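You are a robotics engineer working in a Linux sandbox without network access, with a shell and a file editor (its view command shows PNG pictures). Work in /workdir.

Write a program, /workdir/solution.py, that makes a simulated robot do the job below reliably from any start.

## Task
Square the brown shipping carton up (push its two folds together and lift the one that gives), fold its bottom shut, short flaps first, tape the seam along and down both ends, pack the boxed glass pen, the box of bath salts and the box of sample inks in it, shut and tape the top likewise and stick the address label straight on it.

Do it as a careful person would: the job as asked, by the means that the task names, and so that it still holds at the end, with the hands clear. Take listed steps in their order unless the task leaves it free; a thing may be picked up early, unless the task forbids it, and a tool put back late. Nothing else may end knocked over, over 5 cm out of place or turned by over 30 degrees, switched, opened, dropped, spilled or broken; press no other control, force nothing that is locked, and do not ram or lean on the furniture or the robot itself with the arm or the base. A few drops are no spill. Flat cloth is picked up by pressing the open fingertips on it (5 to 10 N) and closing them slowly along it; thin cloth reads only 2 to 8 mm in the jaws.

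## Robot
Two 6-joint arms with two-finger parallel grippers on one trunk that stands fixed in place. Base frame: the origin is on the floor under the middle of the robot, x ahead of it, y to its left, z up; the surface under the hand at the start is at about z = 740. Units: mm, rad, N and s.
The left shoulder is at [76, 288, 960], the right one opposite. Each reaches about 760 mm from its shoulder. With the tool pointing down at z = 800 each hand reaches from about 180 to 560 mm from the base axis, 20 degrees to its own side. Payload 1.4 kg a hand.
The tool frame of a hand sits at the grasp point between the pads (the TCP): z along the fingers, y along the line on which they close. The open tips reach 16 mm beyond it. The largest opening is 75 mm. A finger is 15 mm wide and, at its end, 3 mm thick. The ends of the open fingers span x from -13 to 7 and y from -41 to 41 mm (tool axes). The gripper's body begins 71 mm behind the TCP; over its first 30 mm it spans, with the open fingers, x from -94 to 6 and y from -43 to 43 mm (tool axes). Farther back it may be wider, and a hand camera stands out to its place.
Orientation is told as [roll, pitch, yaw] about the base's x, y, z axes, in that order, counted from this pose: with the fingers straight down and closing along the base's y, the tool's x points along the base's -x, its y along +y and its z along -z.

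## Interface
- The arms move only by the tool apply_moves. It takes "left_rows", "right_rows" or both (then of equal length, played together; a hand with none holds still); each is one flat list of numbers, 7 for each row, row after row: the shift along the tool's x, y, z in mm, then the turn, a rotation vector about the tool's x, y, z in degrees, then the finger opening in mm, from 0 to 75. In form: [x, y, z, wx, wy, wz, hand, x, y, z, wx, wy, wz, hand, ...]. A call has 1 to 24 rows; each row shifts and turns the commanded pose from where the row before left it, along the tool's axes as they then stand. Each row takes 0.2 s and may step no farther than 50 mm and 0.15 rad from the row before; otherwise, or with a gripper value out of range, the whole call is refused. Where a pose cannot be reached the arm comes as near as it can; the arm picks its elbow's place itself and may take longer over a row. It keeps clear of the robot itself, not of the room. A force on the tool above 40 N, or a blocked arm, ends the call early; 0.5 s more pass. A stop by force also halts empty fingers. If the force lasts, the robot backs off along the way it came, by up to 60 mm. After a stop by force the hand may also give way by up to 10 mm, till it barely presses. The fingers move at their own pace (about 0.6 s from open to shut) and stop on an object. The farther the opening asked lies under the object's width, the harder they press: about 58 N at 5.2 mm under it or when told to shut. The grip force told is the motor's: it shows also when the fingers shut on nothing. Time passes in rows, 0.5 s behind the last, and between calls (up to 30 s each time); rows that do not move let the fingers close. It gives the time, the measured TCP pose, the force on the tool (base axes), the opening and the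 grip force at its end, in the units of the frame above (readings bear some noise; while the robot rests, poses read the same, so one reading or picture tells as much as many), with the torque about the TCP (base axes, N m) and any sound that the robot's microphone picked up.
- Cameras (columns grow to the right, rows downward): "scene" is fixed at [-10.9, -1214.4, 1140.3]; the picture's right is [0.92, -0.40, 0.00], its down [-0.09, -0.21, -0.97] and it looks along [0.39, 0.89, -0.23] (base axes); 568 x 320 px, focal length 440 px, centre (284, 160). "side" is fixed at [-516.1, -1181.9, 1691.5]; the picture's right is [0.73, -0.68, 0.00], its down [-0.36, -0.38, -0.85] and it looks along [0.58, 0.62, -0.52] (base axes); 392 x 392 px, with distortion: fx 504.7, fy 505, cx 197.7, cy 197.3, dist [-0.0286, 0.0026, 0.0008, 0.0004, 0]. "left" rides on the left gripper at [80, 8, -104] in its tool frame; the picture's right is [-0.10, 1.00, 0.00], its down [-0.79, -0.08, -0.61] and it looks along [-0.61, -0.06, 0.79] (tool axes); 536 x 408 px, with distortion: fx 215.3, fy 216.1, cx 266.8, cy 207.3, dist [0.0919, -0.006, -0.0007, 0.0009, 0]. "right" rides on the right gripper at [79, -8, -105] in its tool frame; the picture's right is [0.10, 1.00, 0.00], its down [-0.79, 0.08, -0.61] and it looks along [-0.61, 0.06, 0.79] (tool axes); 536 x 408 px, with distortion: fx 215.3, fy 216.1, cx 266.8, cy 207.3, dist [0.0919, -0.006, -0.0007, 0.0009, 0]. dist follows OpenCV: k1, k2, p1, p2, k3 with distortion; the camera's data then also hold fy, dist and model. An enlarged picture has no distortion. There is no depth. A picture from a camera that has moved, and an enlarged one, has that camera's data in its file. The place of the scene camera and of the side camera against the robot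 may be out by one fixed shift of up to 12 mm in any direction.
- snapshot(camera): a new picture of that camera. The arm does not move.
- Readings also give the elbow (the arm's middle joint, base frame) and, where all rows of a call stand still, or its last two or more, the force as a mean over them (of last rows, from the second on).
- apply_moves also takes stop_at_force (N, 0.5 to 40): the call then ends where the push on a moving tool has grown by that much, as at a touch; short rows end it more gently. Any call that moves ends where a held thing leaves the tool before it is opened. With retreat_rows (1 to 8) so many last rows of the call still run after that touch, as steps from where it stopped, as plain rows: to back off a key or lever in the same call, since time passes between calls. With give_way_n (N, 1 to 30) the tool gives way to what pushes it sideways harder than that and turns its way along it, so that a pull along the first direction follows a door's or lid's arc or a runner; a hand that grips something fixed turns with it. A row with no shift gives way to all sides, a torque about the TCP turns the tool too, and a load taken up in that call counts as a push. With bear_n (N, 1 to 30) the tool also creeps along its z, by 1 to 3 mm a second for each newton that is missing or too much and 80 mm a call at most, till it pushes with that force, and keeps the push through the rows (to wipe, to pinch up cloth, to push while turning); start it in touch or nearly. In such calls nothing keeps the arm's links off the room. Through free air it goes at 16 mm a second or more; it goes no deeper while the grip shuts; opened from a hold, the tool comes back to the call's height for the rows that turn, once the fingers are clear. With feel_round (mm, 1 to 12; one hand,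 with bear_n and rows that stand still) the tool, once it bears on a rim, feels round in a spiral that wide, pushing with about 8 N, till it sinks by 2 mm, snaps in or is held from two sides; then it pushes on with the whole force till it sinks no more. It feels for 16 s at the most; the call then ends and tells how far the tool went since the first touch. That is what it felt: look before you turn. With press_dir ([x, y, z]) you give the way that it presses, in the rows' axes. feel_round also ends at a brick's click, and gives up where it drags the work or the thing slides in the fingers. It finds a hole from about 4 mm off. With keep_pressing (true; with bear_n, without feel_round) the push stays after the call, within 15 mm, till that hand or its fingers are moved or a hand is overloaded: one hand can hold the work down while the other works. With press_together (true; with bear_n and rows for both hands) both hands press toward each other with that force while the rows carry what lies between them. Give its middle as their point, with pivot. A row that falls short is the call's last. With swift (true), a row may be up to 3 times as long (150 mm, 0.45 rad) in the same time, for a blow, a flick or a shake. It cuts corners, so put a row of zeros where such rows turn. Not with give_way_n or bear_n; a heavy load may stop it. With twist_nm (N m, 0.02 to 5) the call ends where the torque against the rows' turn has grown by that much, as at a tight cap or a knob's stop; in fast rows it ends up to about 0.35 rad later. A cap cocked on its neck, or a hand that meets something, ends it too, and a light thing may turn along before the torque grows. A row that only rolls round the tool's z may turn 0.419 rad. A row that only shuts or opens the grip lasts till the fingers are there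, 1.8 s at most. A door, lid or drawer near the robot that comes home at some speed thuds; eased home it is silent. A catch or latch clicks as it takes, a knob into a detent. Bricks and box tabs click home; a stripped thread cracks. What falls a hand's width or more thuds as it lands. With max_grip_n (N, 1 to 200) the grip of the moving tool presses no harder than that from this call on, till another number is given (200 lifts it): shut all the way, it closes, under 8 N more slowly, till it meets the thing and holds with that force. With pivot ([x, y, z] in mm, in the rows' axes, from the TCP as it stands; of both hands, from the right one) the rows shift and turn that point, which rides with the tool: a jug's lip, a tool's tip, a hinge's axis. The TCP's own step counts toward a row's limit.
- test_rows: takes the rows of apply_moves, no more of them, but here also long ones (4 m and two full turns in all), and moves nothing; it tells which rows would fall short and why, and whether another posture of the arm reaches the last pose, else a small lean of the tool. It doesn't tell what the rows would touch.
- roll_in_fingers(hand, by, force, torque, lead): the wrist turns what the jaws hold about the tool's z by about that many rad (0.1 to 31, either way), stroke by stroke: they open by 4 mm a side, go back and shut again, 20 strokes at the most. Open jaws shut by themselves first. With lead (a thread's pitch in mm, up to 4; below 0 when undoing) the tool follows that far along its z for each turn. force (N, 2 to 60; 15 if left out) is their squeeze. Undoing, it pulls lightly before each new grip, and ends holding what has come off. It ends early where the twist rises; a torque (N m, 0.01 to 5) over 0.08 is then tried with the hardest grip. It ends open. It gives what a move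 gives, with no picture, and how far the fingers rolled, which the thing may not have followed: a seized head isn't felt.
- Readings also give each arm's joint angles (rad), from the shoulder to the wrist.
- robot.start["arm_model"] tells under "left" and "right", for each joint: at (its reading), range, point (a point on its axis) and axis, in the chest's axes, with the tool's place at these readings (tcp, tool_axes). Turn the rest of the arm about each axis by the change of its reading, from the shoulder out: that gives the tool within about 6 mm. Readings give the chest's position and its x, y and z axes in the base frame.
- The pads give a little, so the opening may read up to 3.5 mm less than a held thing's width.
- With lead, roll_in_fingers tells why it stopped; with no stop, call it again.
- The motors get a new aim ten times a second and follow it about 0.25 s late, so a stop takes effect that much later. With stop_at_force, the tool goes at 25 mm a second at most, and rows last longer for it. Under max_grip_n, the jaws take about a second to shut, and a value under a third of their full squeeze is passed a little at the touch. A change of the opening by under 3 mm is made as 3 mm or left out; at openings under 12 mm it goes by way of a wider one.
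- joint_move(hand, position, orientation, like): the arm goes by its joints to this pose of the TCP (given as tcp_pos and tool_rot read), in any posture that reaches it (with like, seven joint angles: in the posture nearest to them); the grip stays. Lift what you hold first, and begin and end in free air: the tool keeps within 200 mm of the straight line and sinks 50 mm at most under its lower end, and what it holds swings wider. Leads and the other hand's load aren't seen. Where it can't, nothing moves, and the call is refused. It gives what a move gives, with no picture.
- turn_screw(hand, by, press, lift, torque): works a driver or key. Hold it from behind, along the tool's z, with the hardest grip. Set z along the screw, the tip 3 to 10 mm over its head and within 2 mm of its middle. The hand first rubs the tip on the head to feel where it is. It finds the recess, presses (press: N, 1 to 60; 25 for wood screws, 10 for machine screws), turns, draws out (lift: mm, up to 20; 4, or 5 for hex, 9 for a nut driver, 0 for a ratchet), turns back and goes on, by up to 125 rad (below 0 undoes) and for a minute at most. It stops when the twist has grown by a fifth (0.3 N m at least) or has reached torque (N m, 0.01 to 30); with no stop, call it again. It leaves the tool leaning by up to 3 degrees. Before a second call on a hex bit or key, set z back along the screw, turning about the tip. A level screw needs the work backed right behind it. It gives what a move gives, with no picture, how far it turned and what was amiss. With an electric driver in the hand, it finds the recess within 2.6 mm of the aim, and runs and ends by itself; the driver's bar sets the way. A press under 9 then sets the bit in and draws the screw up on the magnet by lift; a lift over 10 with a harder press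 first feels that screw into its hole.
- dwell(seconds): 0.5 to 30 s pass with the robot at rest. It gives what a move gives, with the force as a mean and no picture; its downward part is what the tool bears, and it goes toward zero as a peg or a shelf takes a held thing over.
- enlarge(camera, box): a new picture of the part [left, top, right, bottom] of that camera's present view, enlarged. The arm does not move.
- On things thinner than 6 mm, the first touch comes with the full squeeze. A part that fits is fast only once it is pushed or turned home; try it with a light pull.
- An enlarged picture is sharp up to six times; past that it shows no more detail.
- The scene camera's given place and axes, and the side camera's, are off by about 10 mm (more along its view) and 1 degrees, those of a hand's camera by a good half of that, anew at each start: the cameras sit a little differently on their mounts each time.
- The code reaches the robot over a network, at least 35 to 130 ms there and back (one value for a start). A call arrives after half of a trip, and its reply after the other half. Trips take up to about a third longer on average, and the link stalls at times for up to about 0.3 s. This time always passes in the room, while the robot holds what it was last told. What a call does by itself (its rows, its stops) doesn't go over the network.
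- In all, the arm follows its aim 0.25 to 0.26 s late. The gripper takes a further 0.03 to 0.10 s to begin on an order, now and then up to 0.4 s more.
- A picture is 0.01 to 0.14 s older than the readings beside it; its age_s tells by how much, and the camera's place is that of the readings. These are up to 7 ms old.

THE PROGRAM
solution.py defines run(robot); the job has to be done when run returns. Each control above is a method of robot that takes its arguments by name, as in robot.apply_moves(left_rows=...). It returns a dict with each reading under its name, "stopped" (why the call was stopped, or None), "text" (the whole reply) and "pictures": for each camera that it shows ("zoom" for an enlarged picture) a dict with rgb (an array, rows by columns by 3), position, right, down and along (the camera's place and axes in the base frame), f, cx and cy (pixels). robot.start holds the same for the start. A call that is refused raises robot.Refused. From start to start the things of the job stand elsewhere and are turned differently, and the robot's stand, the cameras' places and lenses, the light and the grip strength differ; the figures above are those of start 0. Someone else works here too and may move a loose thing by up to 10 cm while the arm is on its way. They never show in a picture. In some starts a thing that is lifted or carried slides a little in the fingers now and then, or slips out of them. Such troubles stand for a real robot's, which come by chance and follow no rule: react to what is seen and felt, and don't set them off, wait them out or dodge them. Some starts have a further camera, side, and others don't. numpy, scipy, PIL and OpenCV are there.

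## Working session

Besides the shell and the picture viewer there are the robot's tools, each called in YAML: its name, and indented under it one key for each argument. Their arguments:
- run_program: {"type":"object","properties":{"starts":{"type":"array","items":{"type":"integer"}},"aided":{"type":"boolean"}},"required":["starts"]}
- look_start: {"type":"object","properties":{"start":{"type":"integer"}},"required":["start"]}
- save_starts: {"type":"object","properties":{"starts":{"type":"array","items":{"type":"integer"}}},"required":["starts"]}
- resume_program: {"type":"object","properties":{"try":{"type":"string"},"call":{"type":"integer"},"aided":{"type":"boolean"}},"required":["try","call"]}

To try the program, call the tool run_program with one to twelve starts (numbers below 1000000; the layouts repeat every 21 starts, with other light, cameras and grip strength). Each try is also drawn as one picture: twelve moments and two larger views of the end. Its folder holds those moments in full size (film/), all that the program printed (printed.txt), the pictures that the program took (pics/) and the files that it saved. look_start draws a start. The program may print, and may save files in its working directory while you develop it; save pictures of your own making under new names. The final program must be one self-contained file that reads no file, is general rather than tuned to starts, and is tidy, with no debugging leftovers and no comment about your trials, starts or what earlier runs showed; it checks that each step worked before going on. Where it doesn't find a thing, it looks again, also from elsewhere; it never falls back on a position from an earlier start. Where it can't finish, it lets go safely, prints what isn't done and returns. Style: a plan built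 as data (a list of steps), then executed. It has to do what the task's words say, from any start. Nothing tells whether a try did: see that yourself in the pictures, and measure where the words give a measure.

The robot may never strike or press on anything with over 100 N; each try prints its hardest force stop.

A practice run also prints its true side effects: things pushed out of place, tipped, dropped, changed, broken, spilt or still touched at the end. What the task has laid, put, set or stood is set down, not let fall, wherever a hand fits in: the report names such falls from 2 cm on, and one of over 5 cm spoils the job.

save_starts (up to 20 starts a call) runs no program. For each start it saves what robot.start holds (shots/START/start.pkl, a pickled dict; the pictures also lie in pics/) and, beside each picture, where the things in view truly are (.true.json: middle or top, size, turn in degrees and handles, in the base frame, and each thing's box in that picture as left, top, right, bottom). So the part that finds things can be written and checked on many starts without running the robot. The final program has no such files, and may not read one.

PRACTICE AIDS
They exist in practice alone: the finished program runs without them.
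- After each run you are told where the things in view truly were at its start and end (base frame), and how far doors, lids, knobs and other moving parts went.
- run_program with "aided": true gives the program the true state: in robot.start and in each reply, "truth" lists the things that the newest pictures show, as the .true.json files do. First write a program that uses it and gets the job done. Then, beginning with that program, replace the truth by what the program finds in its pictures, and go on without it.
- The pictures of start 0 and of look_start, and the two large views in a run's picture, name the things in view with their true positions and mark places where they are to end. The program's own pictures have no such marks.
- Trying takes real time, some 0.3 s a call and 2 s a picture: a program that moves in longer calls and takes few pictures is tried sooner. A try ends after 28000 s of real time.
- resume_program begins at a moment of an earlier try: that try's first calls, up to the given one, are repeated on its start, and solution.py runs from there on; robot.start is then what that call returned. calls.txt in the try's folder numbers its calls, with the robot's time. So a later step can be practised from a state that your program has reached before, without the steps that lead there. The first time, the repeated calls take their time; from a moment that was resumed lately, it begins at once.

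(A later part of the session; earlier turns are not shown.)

```bash
cd /workdir && cat runs/069_start3/log.txt | grep -v arrived | sed 's/  */ /g' | cut -c1-250
```

```text
178 367s clamp at [ 416.4 -201.2 818.7] x [-0.08, -1.0, -0.0] z [1.0, -0.08, -0.0] corner 92.4 bot | l on [-2.9 0.3 -0.7] e [-1.1 -3. 3.4] 1.0d F [-0. 8. 4.] | r on [ 0.3 1.2 -1.8] e [1.1 1.8 0.5] 0.5d F [ 0. -8. 1.]
180 368s 1.25 at [ 416.1 -200.7 820.2] x [-0.07, -1.0, -0.01] z [1.0, -0.07, -0.0] corner 91.9 bo | l on [-2.6 1.4 -0.1] e [-2.1 -1.3 1.1] 0.8d F [-4. 9. 1.] | r on [ 3. 1.9 -3.7] e [ 0. 1.7 -1.8] 0.5d F [ 0. -7. -3.]
182 369s 1.5 at [ 415.6 -200.9 822.1] x [-0.06, -1.0, -0.03] z [1.0, -0.06, -0.0] corner 92.1 bo | l on [-2.7 0.8 -0.5] e [-3.8 -2.1 -0.1] 1.0d F [-4. 8. -0.] | r on [ 9.7 1.8 -3. ] e [ 1.1 1.4 -0.1] 0.7d F [ 0. -7. -2.]
184 370s 1.75 at [ 415.6 -201. 825.1] x [-0.06, -1.0, -0.06] z [1.0, -0.06, -0.0] corner 93.9 bo | l on [-2.3 0.4 -0.6] e [-3.9 -2.4 0.4] 1.0d F [-3. 10. 3.] | r on [14. 1.7 -3.9] e [ 0.1 1.9 -0.8] 0.6d F [ 1. -8. -3.]
186 371s 2 at [ 415.9 -201.1 827.3] x [-0.06, -1.0, -0.07] z [1.0, -0.06, -0.0] corner 95.1 bo | l on [-2.7 0.2 -0.8] e [-3.5 -2.8 0.3] 1.0d F [-2. 8. -0.] | r on [19.4 1.4 -3.8] e [ 0.2 2.2 -0.4] 0.6d F [ 2. -9. -3.]
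188 372s 2.25 at [ 417.2 -201.7 834.3] x [-0.07, -0.99, -0.13] z [1.0, -0.07, -0.01] corner 100.8 | l on [-1.3 1. -1.3] e [-0.7 -3.6 5.7] 2.4d F [-1. 7. -1.] | r on [27.5 1. -4.2] e [-0.3 3.7 0.5] 1.5d F [-3. -5. -2.]
190 373s 2.5 at [ 417.2 -202.5 839.5] x [-0.09, -0.98, -0.19] z [1.0, -0.09, 0.0] corner 106.3 b | l on [-2.1 1.4 -2.5] e [ 0.7 -5.1 11.1] 3.5d F [ 0. 6. -2.] | r on [37.2 1.4 -2.5] e [-1.3 5.4 1.5] 2.2d F [-1. -6. -2.]
192 374s 2.75 at [ 417.6 -202.8 843.7] x [-0.1, -0.97, -0.22] z [1.0, -0.1, 0.0] corner 110.5 bot | l on [-2.9 1.2 -4.4] e [ 0.5 -6.5 13.3] 3.6d F [ 2. 5. -5.] | r on [47.8 1. -3.6] e [-2.8 9. 4.3] 3.0d F [-1. -5. -2.]
194 376s 3 at [ 415.2 -203.6 844.7] x [-0.11, -0.96, -0.24] z [0.99, -0.12, -0.0] corner 113.6 | l on [-4.4 1.7 -5.4] e [-0.1 -7.2 10.3] 3.0d F [ 0. 5. -2.] | r on [57.5 0.5 1.3] e [-2.4 11.9 5.4] 3.6d F [ 1. -8. -2.]
196 377s 3.25 at [ 415. -203.9 847.6] x [-0.11, -0.96, -0.27] z [0.99, -0.12, -0.0] corner 116.2 | l on [-6.6 1.7 -6.1] e [-0.3 -8.3 13.2] 3.9d F [ 1. 5. -3.] | r on [64.8 0.7 -1. ] e [-5.5 14.3 6. ] 4.4d F [-2. -4. -2.]
198 378s 3.5 at [ 413.5 -204.8 849. ] x [-0.12, -0.95, -0.28] z [0.99, -0.12, -0.0] corner 118.0 | l on [-6.7 2.2 -8.5] e [-3.2 -9.2 10.8] 3.4d F [-1. 4. -1.] | r on [73.8 -0.2 1.5] e [-4.7 17. 8.1] 4.8d F [-1. -2. -1.]
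200 379s 3.75 at [ 412. -205.8 850.5] x [-0.11, -0.95, -0.29] z [0.99, -0.11, 0.0] corner 118.3 | l on [-8.2 2.4 -8.7] e [ -5.1 -10.6 9.7] 3.5d F [ 1. 3. -4.] | r on [80.2 -0.8 1.9] e [-5.5 17.2 8.6] 4.9d F [-0. -3. -1.]
202 380s 4 at [ 408.7 -210.4 846.1] x [-0.09, -0.97, -0.24] z [1.0, -0.09, -0.0] corner 110.5 | l on [-22.4 1.8 -9.2] e [-11.1 -13.5 8.9] 4.1d F [ 2. 1. -4.] | r on [ 90.1 -19.7 3.6] e [-4.3 23.3 12.3] 6.4d F [-1. -2. 0.]
204 381s 4.25 at [ 407.3 -217.3 818.7] x [-0.07, -1.0, 0.0] z [1.0, -0.07, -0.0] corner 92.5 bot( | l on [-84.8 2.7 -7.9] e [-11.8 -15.3 12.1] 4.8d F [ 0. 2. -3.] | r on [ 91.6 -38.5 2.4] e [-5.5 25.5 11.3] 7.1d F [-1. -0. -2.]
206 382s 4.5 at [ 407.3 -217.3 818.7] x [-0.07, -1.0, 0.0] z [1.0, -0.07, -0.0] corner 92.5 bot( | l on [-90.1 1.9 -9.1] e [-12.4 -16.2 13.5] 5.1d F [-1. 0. -2.] | r on [ 96.1 -39.5 3.1] e [-5.3 26.1 11.6] 7.0d F [ 0. -0. -2.]
208 384s 4.75 at [ 407.3 -217.3 818.7] x [-0.07, -1.0, 0.0] z [1.0, -0.07, -0.0] corner 92.5 bot( | l on [-93.4 1.7 -9.7] e [-12.3 -16.6 13. ] 5.3d F [-2. -0. -3.] | r on [100.9 -39.9 3.3] e [-5.8 26.4 12.2] 6.9d F [-3. 2. -2.]
210 385s 5 at [ 407.3 -217.3 818.7] x [-0.07, -1.0, 0.0] z [1.0, -0.07, -0.0] corner 92.5 bot( | l on [-97.2 2.8 -10.9] e [-12.8 -15.8 12.8] 4.7d F [ 1. -2. -1.] | r on [104.3 -39.6 4.6] e [-5.1 25.8 11.4] 6.8d F [-0. -1. -3.]
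```

```bash
cd /workdir && ls && cat src/ORDER && wc -l src/*.py
```

```text
build.sh
dev
exp
pics
runs
shots
solution.py
src
src_old_055
src_old_056
src_old_059
start0
tools
kin.py cam.py fit.py arm.py rig.py carton.py calib.py things.py sight.py handling.py carrying.py taping.py packing.py label.py job.py
   239 src/arm.py
   151 src/calib.py
   113 src/cam.py
   136 src/carrying.py
    98 src/carton.py
   147 src/fit.py
   298 src/handling.py
   406 src/job.py
   242 src/kin.py
    96 src/label.py
    61 src/packing.py
   375 src/rig.py
   228 src/sight.py
   123 src/taping.py
    94 src/things.py
  2807 total
```

```bash
cd /workdir && cat src/handling.py
```

```text
# ----------------------------------------------------------------------------------------------------------------------
# Handling the carton with the fingertips
# ----------------------------------------------------------------------------------------------------------------------


def downward_turns(count, rolls):
    """Orientations of a tool, spread evenly from straight down to a little above level."""
    k = np.arange(count) + 0.5
    heights, bearings = -1 + 1.15 * k / count, k * np.pi * (3 - np.sqrt(5))
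    ways = np.column_stack([np.sqrt(1 - heights ** 2) * np.cos(bearings), np.sqrt(1 - heights ** 2) * np.sin(bearings), heights])
    return np.array([axes(way, Z) @ rot(Z, roll) for way in ways for roll in np.arange(rolls) * 360 / rolls])


COARSE_TURNS, FINE_TURNS = downward_turns(90, 16), downward_turns(220, 16)
TABLE_TOP = Box(pose(), [0, -2000, 0], [2000, 2000, TABLE])


def touching(point, normal, turns):
    """For each orientation, the tool's pose with which the fingertips touch a surface at this point."""
    depth = (-(normal @ turns) @ TIP_CORNERS.T).max(axis=-1)
    return poses_of(point + depth[..., None] * normal - turns @ TIP, turns)


def fingertip_layers(points, normals, lean, flat_side=0.35, weight=1.0, steady=True):
    """The poses with which closed fingertips may touch each of these points, leaning by so much at most, and their costs.

    They slip when they lean far on their flat side, or roll; a steady hand keeps its orientation."""
    turns = FINE_TURNS if steady else COARSE_TURNS
    leans = np.degrees(np.arccos(-normals @ turns[:, :, 2].T))
    allowed = (leans < lean) & (-normals @ turns[:, :, 0].T < flat_side)
    useful = allowed.all(axis=0) if steady else allowed.any(axis=0)
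    return dict(layers=[touching(point, normal, turns[useful]) for point, normal in zip(points, normals)],
                costs=np.where(allowed, weight * (leans / 60) ** 2, np.inf)[:, useful], links=steady or None)


def paired_turns(rolls, leans):
    """Orientations with which both open fingertips touch a face that looks along y, and which may follow which."""
    turns = np.array([rot(Y, roll) @ axes(-Y, X) @ rot(Y, lean) for roll in rolls for lean in leans])
    roll, lean = np.divmod(np.arange(len(turns)), len(leans))
    return turns, (roll[:, None] == roll) & (np.abs(lean[:, None] - lean) <= 2), np.tile(leans, len(rolls))


Carry = namedtuple("Carry", "ways grips pushes end")
Bend = namedtuple("Bend", "ways bed phases")
Fold = namedtuple("Fold", "ways flaps angles creasing creases")
Creasing = namedtuple("Creasing", "last place radii moments")
Touch = namedtuple("Touch", "tip tilt force opening", defaults=[0 * Z, 0])
Hold = namedtuple("Hold", "corner left right")
Phase = namedtuple("Phase", "holds settle wait", defaults=[False, 0])

DRAGS = [(lean, [x, y, 9], [190, -y, 12.5]) for lean in (30, 42) for x, y in ((-40, 0), (-80, 0), (-80, -40), (-80, 40))]
SET = 0.6                                                         # the share of a bend that a crease keeps
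CREASINGS = {SHORT_WALLS: Creasing(148, 0, ([0, 90, 148], [62, 56, 38]), ([0, 17, 60, 90, 150], [0, 350, 370, 260, 170])),
             LONG_WALLS: Creasing(90, -20, ([0, 90], [60, 54]), ([0, 14, 25, 55, 70, 90], [0, 350, 430, 430, 340, 260]))}


def at_folds(corner, share=1.0, left_off=(0, 0, 0), right_off=(0, 0, 0)):
    """The left fingertips on the table at the left fold, and the right ones pushing the right fold toward them."""
    sine, cosine, beyond = np.sin(np.radians(corner)), np.cos(np.radians(corner)), max(corner - 90, 0)
    fold = np.array([LENGTH / 2 + WIDTH * cosine + BOARD * sine + 5 - beyond / 15, 0, WIDTH * sine - 3.2 + beyond / 10])
    force = share * np.interp(corner, [5, 8, 12, 20, 30, 45, 60, 90], [24, 22, 19, 14, 10, 7, 5, 4])
    push, down = force * unit(fold + LENGTH / 2 * X), (2 + 0.15 * force) * (not np.any(left_off))
    return Hold(corner, Touch(np.add([-117, 0, 1], left_off), np.interp(corner, [60, 100], [45, 57]), push * [1, 1, 0] - down * Z),
                Touch(fold + right_off, np.interp(corner, [0, 30, 80, 110], [0, -10, -10, 8]), -push))


def astride(corner, along=0.0, down=0.0, right_off=(0, 0, 0), left_off=(0, 0, 0), opening=32):
    """The right fingers astride the raised fold, one on the upper wall and one on the right wall; the left ones at the left fold."""
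    tilt, slope = np.interp(corner, [104, 136], [-30, -10]), np.radians(max(corner, 60))
    half = rot(Y, -tilt) @ X * opening / 2
    fold = LENGTH / 2 * X + rot(Y, -corner) @ X * WIDTH + BOARD * np.array([1 / np.tan(slope / 2), 0, 2])
    on_wall = fold + 2 * half[2] * np.array([1 / np.tan(slope), 0, 1])
    return Hold(corner, at_folds(max(corner, 100), 0.7, left_off).left,
                Touch(on_wall - half + right_off, tilt, np.array([-along, 0, -down]), opening))


ASIDE = (-115, 0, 170)


def raising(corner):
    """The phases that push the two folds together until the walls lean past upright, and let them spring back."""
    def beyond(*angles):
        return [at_folds(max(angle, corner)) for angle in angles]
    return [Phase([at_folds(corner, 0, (-18, 0, 40), (15, 0, 48)), at_folds(corner, 0, (-7, 0, 0.5), (10, 0, 0))], settle=True),
            Phase([at_folds(corner, 0)] + beyond(2, 5, 8, 13)),
            Phase(beyond(19, 24, 30, 42, 54)),
            Phase(beyond(66, 78, 90, 100, 108, 116), wait=12),
            Phase([at_folds(104, 0), at_folds(90, 0), at_folds(76, 0), at_folds(62, 0, (-12, 0, 3), (12, 0, 0)),
                   at_folds(62, 0, (-24, 0, 45), (17, 0, 50))])]


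def overbending(corner, wait=15):
    """The phases that take the walls from their resting angle to their stop, from where they spring back square."""
    return [Phase([astride(corner, right_off=(12, 0, 34)), astride(corner, right_off=(11, 0, 6))], settle=True),
            Phase([astride(corner, 0, 1, (9, 0, 0)), astride(corner, 1, 1.5), astride((corner + 90) / 2, 3, 2.5), astride(90, 3.5, 3),
                   astride(102, 3.5, 4), astride(114, 1, 7.5)]),
            Phase([astride(114, 0.5, 7.5, left_off=off) for off in ((-26, 0, 10), (-62, 0, 60), ASIDE)]),
            Phase([astride(angle, 0, 7, left_off=ASIDE) for angle in (121, 128, 136)], wait=wait),
            Phase([astride(angle, 0, down, (4, 0, 0), ASIDE) for angle, down in ((125, 4), (114, 3), (102, 2), (90, 1))]
                  + [astride(90, 0, 0, off, ASIDE) for off in ((10, 0, 6), (14, 0, 36))])]


class Handling:
    """What the two hands do with the carton."""

    def __init__(self, rig):
        self.rig, self.carton, self.guesses, self.bent = rig, None, [], []

    def place_carton(self, carton):
        self.carton = carton
        self.rig.obstacles["carton"] = carton.boxes()

    def expect(self, carton, *alternatives, bent=()):
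        """Notes what the carton should be like after the next action, what else it may be like, and which flaps are bent."""
        self.guesses, self.bent = [carton, self.carton, *alternatives], bent

    def has_room(self, stages, margin=3.0):
        """Whether the carton keeps clear of all other things in these stages."""
        points = np.vstack([box.skeleton() for stage in stages for box in stage.boxes()])
        points = np.vstack([points] + [points * [1, 1, 0] + Z * (TABLE + height) for height in (15, 74)])
        return all(box.distance(points).min() > margin - self.rig.squeeze for box in self.rig.besides("carton"))

    def go_to(self, ways, grips=None):
        """Takes the hands through free air to where their ways begin."""
        self.rig.fingers(grips or dict.fromkeys(ways, 0))
        self.rig.gather({arm: way.qs[0] for arm, way in ways.items()})
        self.rig.settle(*ways, within=1.2)
        self.note("arrived")

    def plan_touches(self, tracks, stages, away=(20, 20), **limits):
        """Ways for the closed fingertips along rows of points and normals, from and to a little off the surface."""
        wishes, touched = {}, [[TABLE_TOP, *stage.boxes()] for stage in stages[:1] + stages + stages[-1:]]
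        for arm, track in tracks.items():
            points, normals = np.array([track[0], *track, track[-1]]).swapaxes(0, 1)
            points[[0, -1]] += np.c_[list(away)] * normals[[0, -1]]
            wishes[arm] = dict(**fingertip_layers(points, normals, **limits), grip=0, ignore=("carton", "table"), room=4, touched=touched)
        return self.rig.plan_both(wishes)

    def plan_slide(self, carton, goal):
        """How two fingertips drag the flat carton to another site, or None."""
        stages = [carton] + [carton.copy(frame) for frame in line([carton.frame, goal.frame], 40, 8)]
        for lean, *spots in DRAGS if self.has_room(stages[2:] + stages[-1:]) else ():
            tracks = {arm: np.array([apply(bed_of(stage), spot) for stage in stages]) for arm, spot in zip(self.rig.arms, spots)}
            ways = self.plan_touches({arm: [(point, Z) for point in track] for arm, track in tracks.items()}, stages, lean=lean)
            if ways:
                return Carry(ways, None, {arm: unit(track[-1] - track[0] + 1e-6) for arm, track in tracks.items()}, stages[-1])
        return None

    def slide(self, plan):
        rig, ways = self.rig, plan.ways
        self.expect(plan.end)
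        self.go_to(ways)
        rig.straight({arm: way.poses[[1, 1]] for arm, way in ways.items()}, {arm: [0 * Z, -5 * Z] for arm in ways}, rows=3)
        rig.straight({arm: way.poses[2:-1] for arm, way in ways.items()}, {arm: 1.7 * plan.pushes[arm] - 5 * Z for arm in ways}, step=10)
        self.place_carton(plan.end)
        rig.straight({arm: way.poses[-2:] for arm, way in ways.items()}, rows=3)

    def plan_bending(self, carton, phases):
        """How both hands' closed fingertips go through the holds of these phases on the lying carton, or None."""
        def hand(touch, pitch):
            turned = bed[:3, :3] @ rot(X, pitch) @ axes(rot(Y, -touch.tilt) @ -Z, -Y)
            return pose(apply(bed, touch.tip) - turned @ TIP, turned)
        bed, holds, pitches = bed_of(carton), [hold for phase in phases for hold in phase.holds], np.arange(-24, 49, 12)
        stages = [lying_carton(bed, hold.corner) for hold in holds]
        ways = self.has_room(stages[::2]) and self.rig.plan_both({
            arm: dict(layers=[[hand(getattr(hold, arm.name), pitch) for pitch in pitches] for hold in holds], costs=(pitches / 40) ** 2,
                      links=np.abs(pitches[:, None] - pitches) <= 12, grip=getattr(holds[0], arm.name).opening, ignore=("carton", "table"), room=2,
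                      touched=[[TABLE_TOP, *stage.boxes()] for stage in stages])
            for arm in self.rig.arms})
        return Bend(ways, bed, phases) if ways else None

    def bend(self, plan):
        """Takes the fingertips through the phases, and checks that the carton keeps up with them."""
        rig, (ways, bed, phases), done = self.rig, plan, 0
        self.expect(*(lying_carton(bed, corner) for corner in (phases[-1].holds[-1].corner + 3, 78, 48, 32, 16)))
        self.go_to(ways, {arm: getattr(phases[0].holds[0], arm.name).opening for arm in ways})
        for phase in phases:
            part, done = slice(done, done + len(phase.holds)), done + len(phase.holds)
            thrusts = {arm: [bed[:3, :3] @ getattr(hold, arm.name).force for hold in phase.holds] for arm in ways}
            rig.straight({arm: way.poses[part] for arm, way in ways.items()}, thrusts, rows=4)
            self.place_carton(lying_carton(bed, phase.holds[-1].corner))
            self.note("bent", phase.holds[-1].corner)
            if phase.settle:
                rig.settle(rig.right, within=0.6)
            if max(gap(arm.tool, arm.target)[0] for arm in ways) > 28:
                raise Trouble("the fingertips have slipped off the carton")
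            if phase.wait:
                rig.call("dwell", seconds=phase.wait)

    def plan_tumble(self, carton, goal):
        """How the hands lift the carton between its short walls, turn it about its long axis and set it down, or None.

        The left hand's open fingertips turn it; it pivots on the closed fingertips of the right."""
        rig = self.rig
        frames = [carton.copy(frame).rested().frame for frame in line([carton.frame, goal.frame], 70, 15)]
        frames = [carton.frame] * 2 + [shifted(frame, 20 * Z) for frame in [carton.frame] + frames] + frames[-1:] * 2
        stages = [carton.copy(frame) for frame in frames]
        faces = {arm: np.array([stage.wall(carton.short_wall(arm.side)) for stage in stages]) @ pose(Y * BOARD / 2) for arm in rig.arms}
        for face in faces.values():
            face[[0, -1]] = face[[0, -1]] @ pose(22 * Y)
        turns, links, leans = paired_turns(np.arange(0, 360, 15), np.arange(-21, 29, 7))
        scene = dict(ignore=("carton",), touched=[stage.boxes() for stage in stages])
        ways = self.has_room(stages[2:-1]) and rig.plan_both({
            rig.left: dict(layers=faces[rig.left][:, None] @ touching(0 * Y, Y, turns), costs=(leans / 25) ** 2, links=links, grip=75, **scene),
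            rig.right: dict(**fingertip_layers(faces[rig.right][:, :3, 3], faces[rig.right][:, :3, 1], 38, weight=3), grip=0, **scene)})
        pushes = {arm: -face[:, :3, 1] for arm, face in faces.items()}
        return Carry(ways, {rig.left: 75, rig.right: 0}, pushes, stages[-1]) if ways else None

    def tumble(self, plan, force=9.0):
        rig, (ways, grips, pushes, end) = self.rig, plan
        self.expect(end, self.carton.at(end.site))
        self.go_to(ways, grips)
        rig.straight({arm: shifted(way.poses[1], 2 * pushes[arm][1]) for arm, way in ways.items()}, rows=5)
        rig.straight({arm: way.poses[1] for arm, way in ways.items()}, {arm: force * pushes[arm][1] for arm in ways}, rows=4)
        self.note("clamped")
        rig.straight({arm: way.poses[2:-1] for arm, way in ways.items()}, {arm: force * pushes[arm][2:-1] for arm in ways}, step=12, degrees=3)
        self.note("carried")
        self.place_carton(end)
        rig.straight({arm: way.poses[-2:] for arm, way in ways.items()}, rows=4)

    def plan_push(self, carton, goal):
        """How two fingertips push the standing carton toward another site, or None.

        They turn it by opposite corners of its short walls, or shove it crosswise by a long wall."""
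        stages = [carton] + [carton.copy(frame) for frame in line([carton.frame, goal.frame], 40, 12)]
        turning, across = goal.site[2] - carton.site[2], apply(inv(seam_of(carton)), goal.frame[:3, 3])[1]
        tracks = {}
        for arm in self.rig.arms:
            if abs(turning) < 10 < abs(across):
                normal = -np.sign(across) * Y
                point = (WIDTH / 2 + BOARD) * normal - 75 * arm.side * X
            else:
                normal = -arm.side * X
                point = (LENGTH / 2 + BOARD) * normal + 55 * np.sign(turning) * np.cross(Z, normal)
            tracks[arm] = [(apply(seam, point - 42 * Z), seam[:3, :3] @ normal) for seam in map(seam_of, stages)]
        ways = self.has_room(stages[1:]) and self.plan_touches(tracks, stages, lean=70, flat_side=1, weight=2, steady=False)
        return Carry(ways, None, None, stages[-1]) if ways else None

    def push(self, plan):
        rig, ways = self.rig, plan.ways
        self.expect(plan.end)
        self.go_to(ways)
        rig.straight({arm: way.poses[1:-1] for arm, way in ways.items()}, step=6, degrees=3)
        rig.settle(*ways)
        self.note("pushed")
        self.place_carton(plan.end)
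        rig.straight({arm: way.poses[-1] for arm, way in ways.items()}, step=10)

    def plan_folding(self, carton, walls):
        """How the closed fingertips fold the upper flaps of the short or the long walls, or None."""
        creasing, end = CREASINGS[walls], carton.up
        flaps = {arm: (carton.short_wall(arm.side) if walls == SHORT_WALLS else carton.long_wall(arm.side), end) for arm in self.rig.arms}
        start = min(min(carton.flaps[flap] for flap in flaps.values()), 80)
        angles = np.linspace(start, creasing.last, 2 + int((creasing.last - start) / 18))
        stages = [carton.folded(walls, end, angle) for angle in angles]
        tracks = {arm: [(apply(face, [creasing.place * arm.side, BOARD / 2, np.interp(angle, *creasing.radii)]), face[:3, 1])
                        for angle in angles for face in [carton.flap(*flap, angle)]] for arm, flap in flaps.items()}
        ways = self.plan_touches(tracks, stages, away=(14, 0), lean=80, flat_side=1, weight=4, steady=False)
        return ways and Fold(ways, flaps, angles, creasing, {arm: carton.flap(*flap, 0) for arm, flap in flaps.items()})

    def push_flaps(self, plan, angle, thrusts):
        """Takes the fingertips to where the flaps have this angle. The thrusts are given in the flaps' frames."""
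        place = np.interp(angle, plan.angles, np.arange(len(plan.angles)))
        k = min(int(place), len(plan.angles) - 2)
        turns = {arm: crease[:3, :3] @ rot(X, angle) for arm, crease in plan.creases.items()}
        self.rig.straight({arm: blend(way.poses[k + 1], way.poses[k + 2], place - k) for arm, way in plan.ways.items()},
                          {arm: turns[arm] @ thrusts[arm] for arm in turns}, rows=2)
        return turns

    def fold(self, plan, hold=4):
        """Folds two flaps toward each other step by step, holds them for their creases to set, and lets them spring back.

        Tells whether they went all the way."""
        (start, last), walls = plan.angles[[0, -1]], [wall for wall, _ in plan.flaps.values()]
        self.expect(self.carton.folded(walls, self.carton.up, SET * last), bent=list(plan.flaps.values()))
        self.go_to(plan.ways)
        extras = {arm: np.zeros(3) for arm in plan.ways}
        self.push_flaps(plan, start, extras)
        for angle in [*np.linspace(start, last, int((last - start) / 7))[1:], *[last] * hold]:
            moment = np.interp(angle - start, *plan.creasing.moments)
            for _ in range(4):
                thrusts = {arm: extra - Y * moment / np.interp(angle, *plan.creasing.radii) for arm, extra in extras.items()}
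                turns = self.push_flaps(plan, angle, thrusts)
                lags = {arm: arm.lag() for arm in extras}
                extras = {arm: np.clip(extras[arm] + 0.6 * lags[arm][1] @ turns[arm], -9, 9) for arm in extras}
                worst = max(np.linalg.norm(error) for error, _ in lags.values())
                if worst < (4 if angle == last else 7):
                    break
            if worst > 14:
                break
            if angle == last:
                self.rig.call("dwell", seconds=2)
        self.note("folded", angle)
        for back, share in zip(np.linspace(angle, max(SET * angle - 6, start), 5)[1:], (0.6, 0.3, 0.1, 0)):
            self.push_flaps(plan, back, {arm: share * thrust for arm, thrust in thrusts.items()})
        self.place_carton(self.carton.folded(walls, self.carton.up, max(SET * angle, start)))
        self.rig.straight({arm: shifted(arm.target, 22 * unit(Z + (crease[:3, :3] @ rot(X, back))[:, 1])) for arm, crease in plan.creases.items()})
        return worst < 14
```

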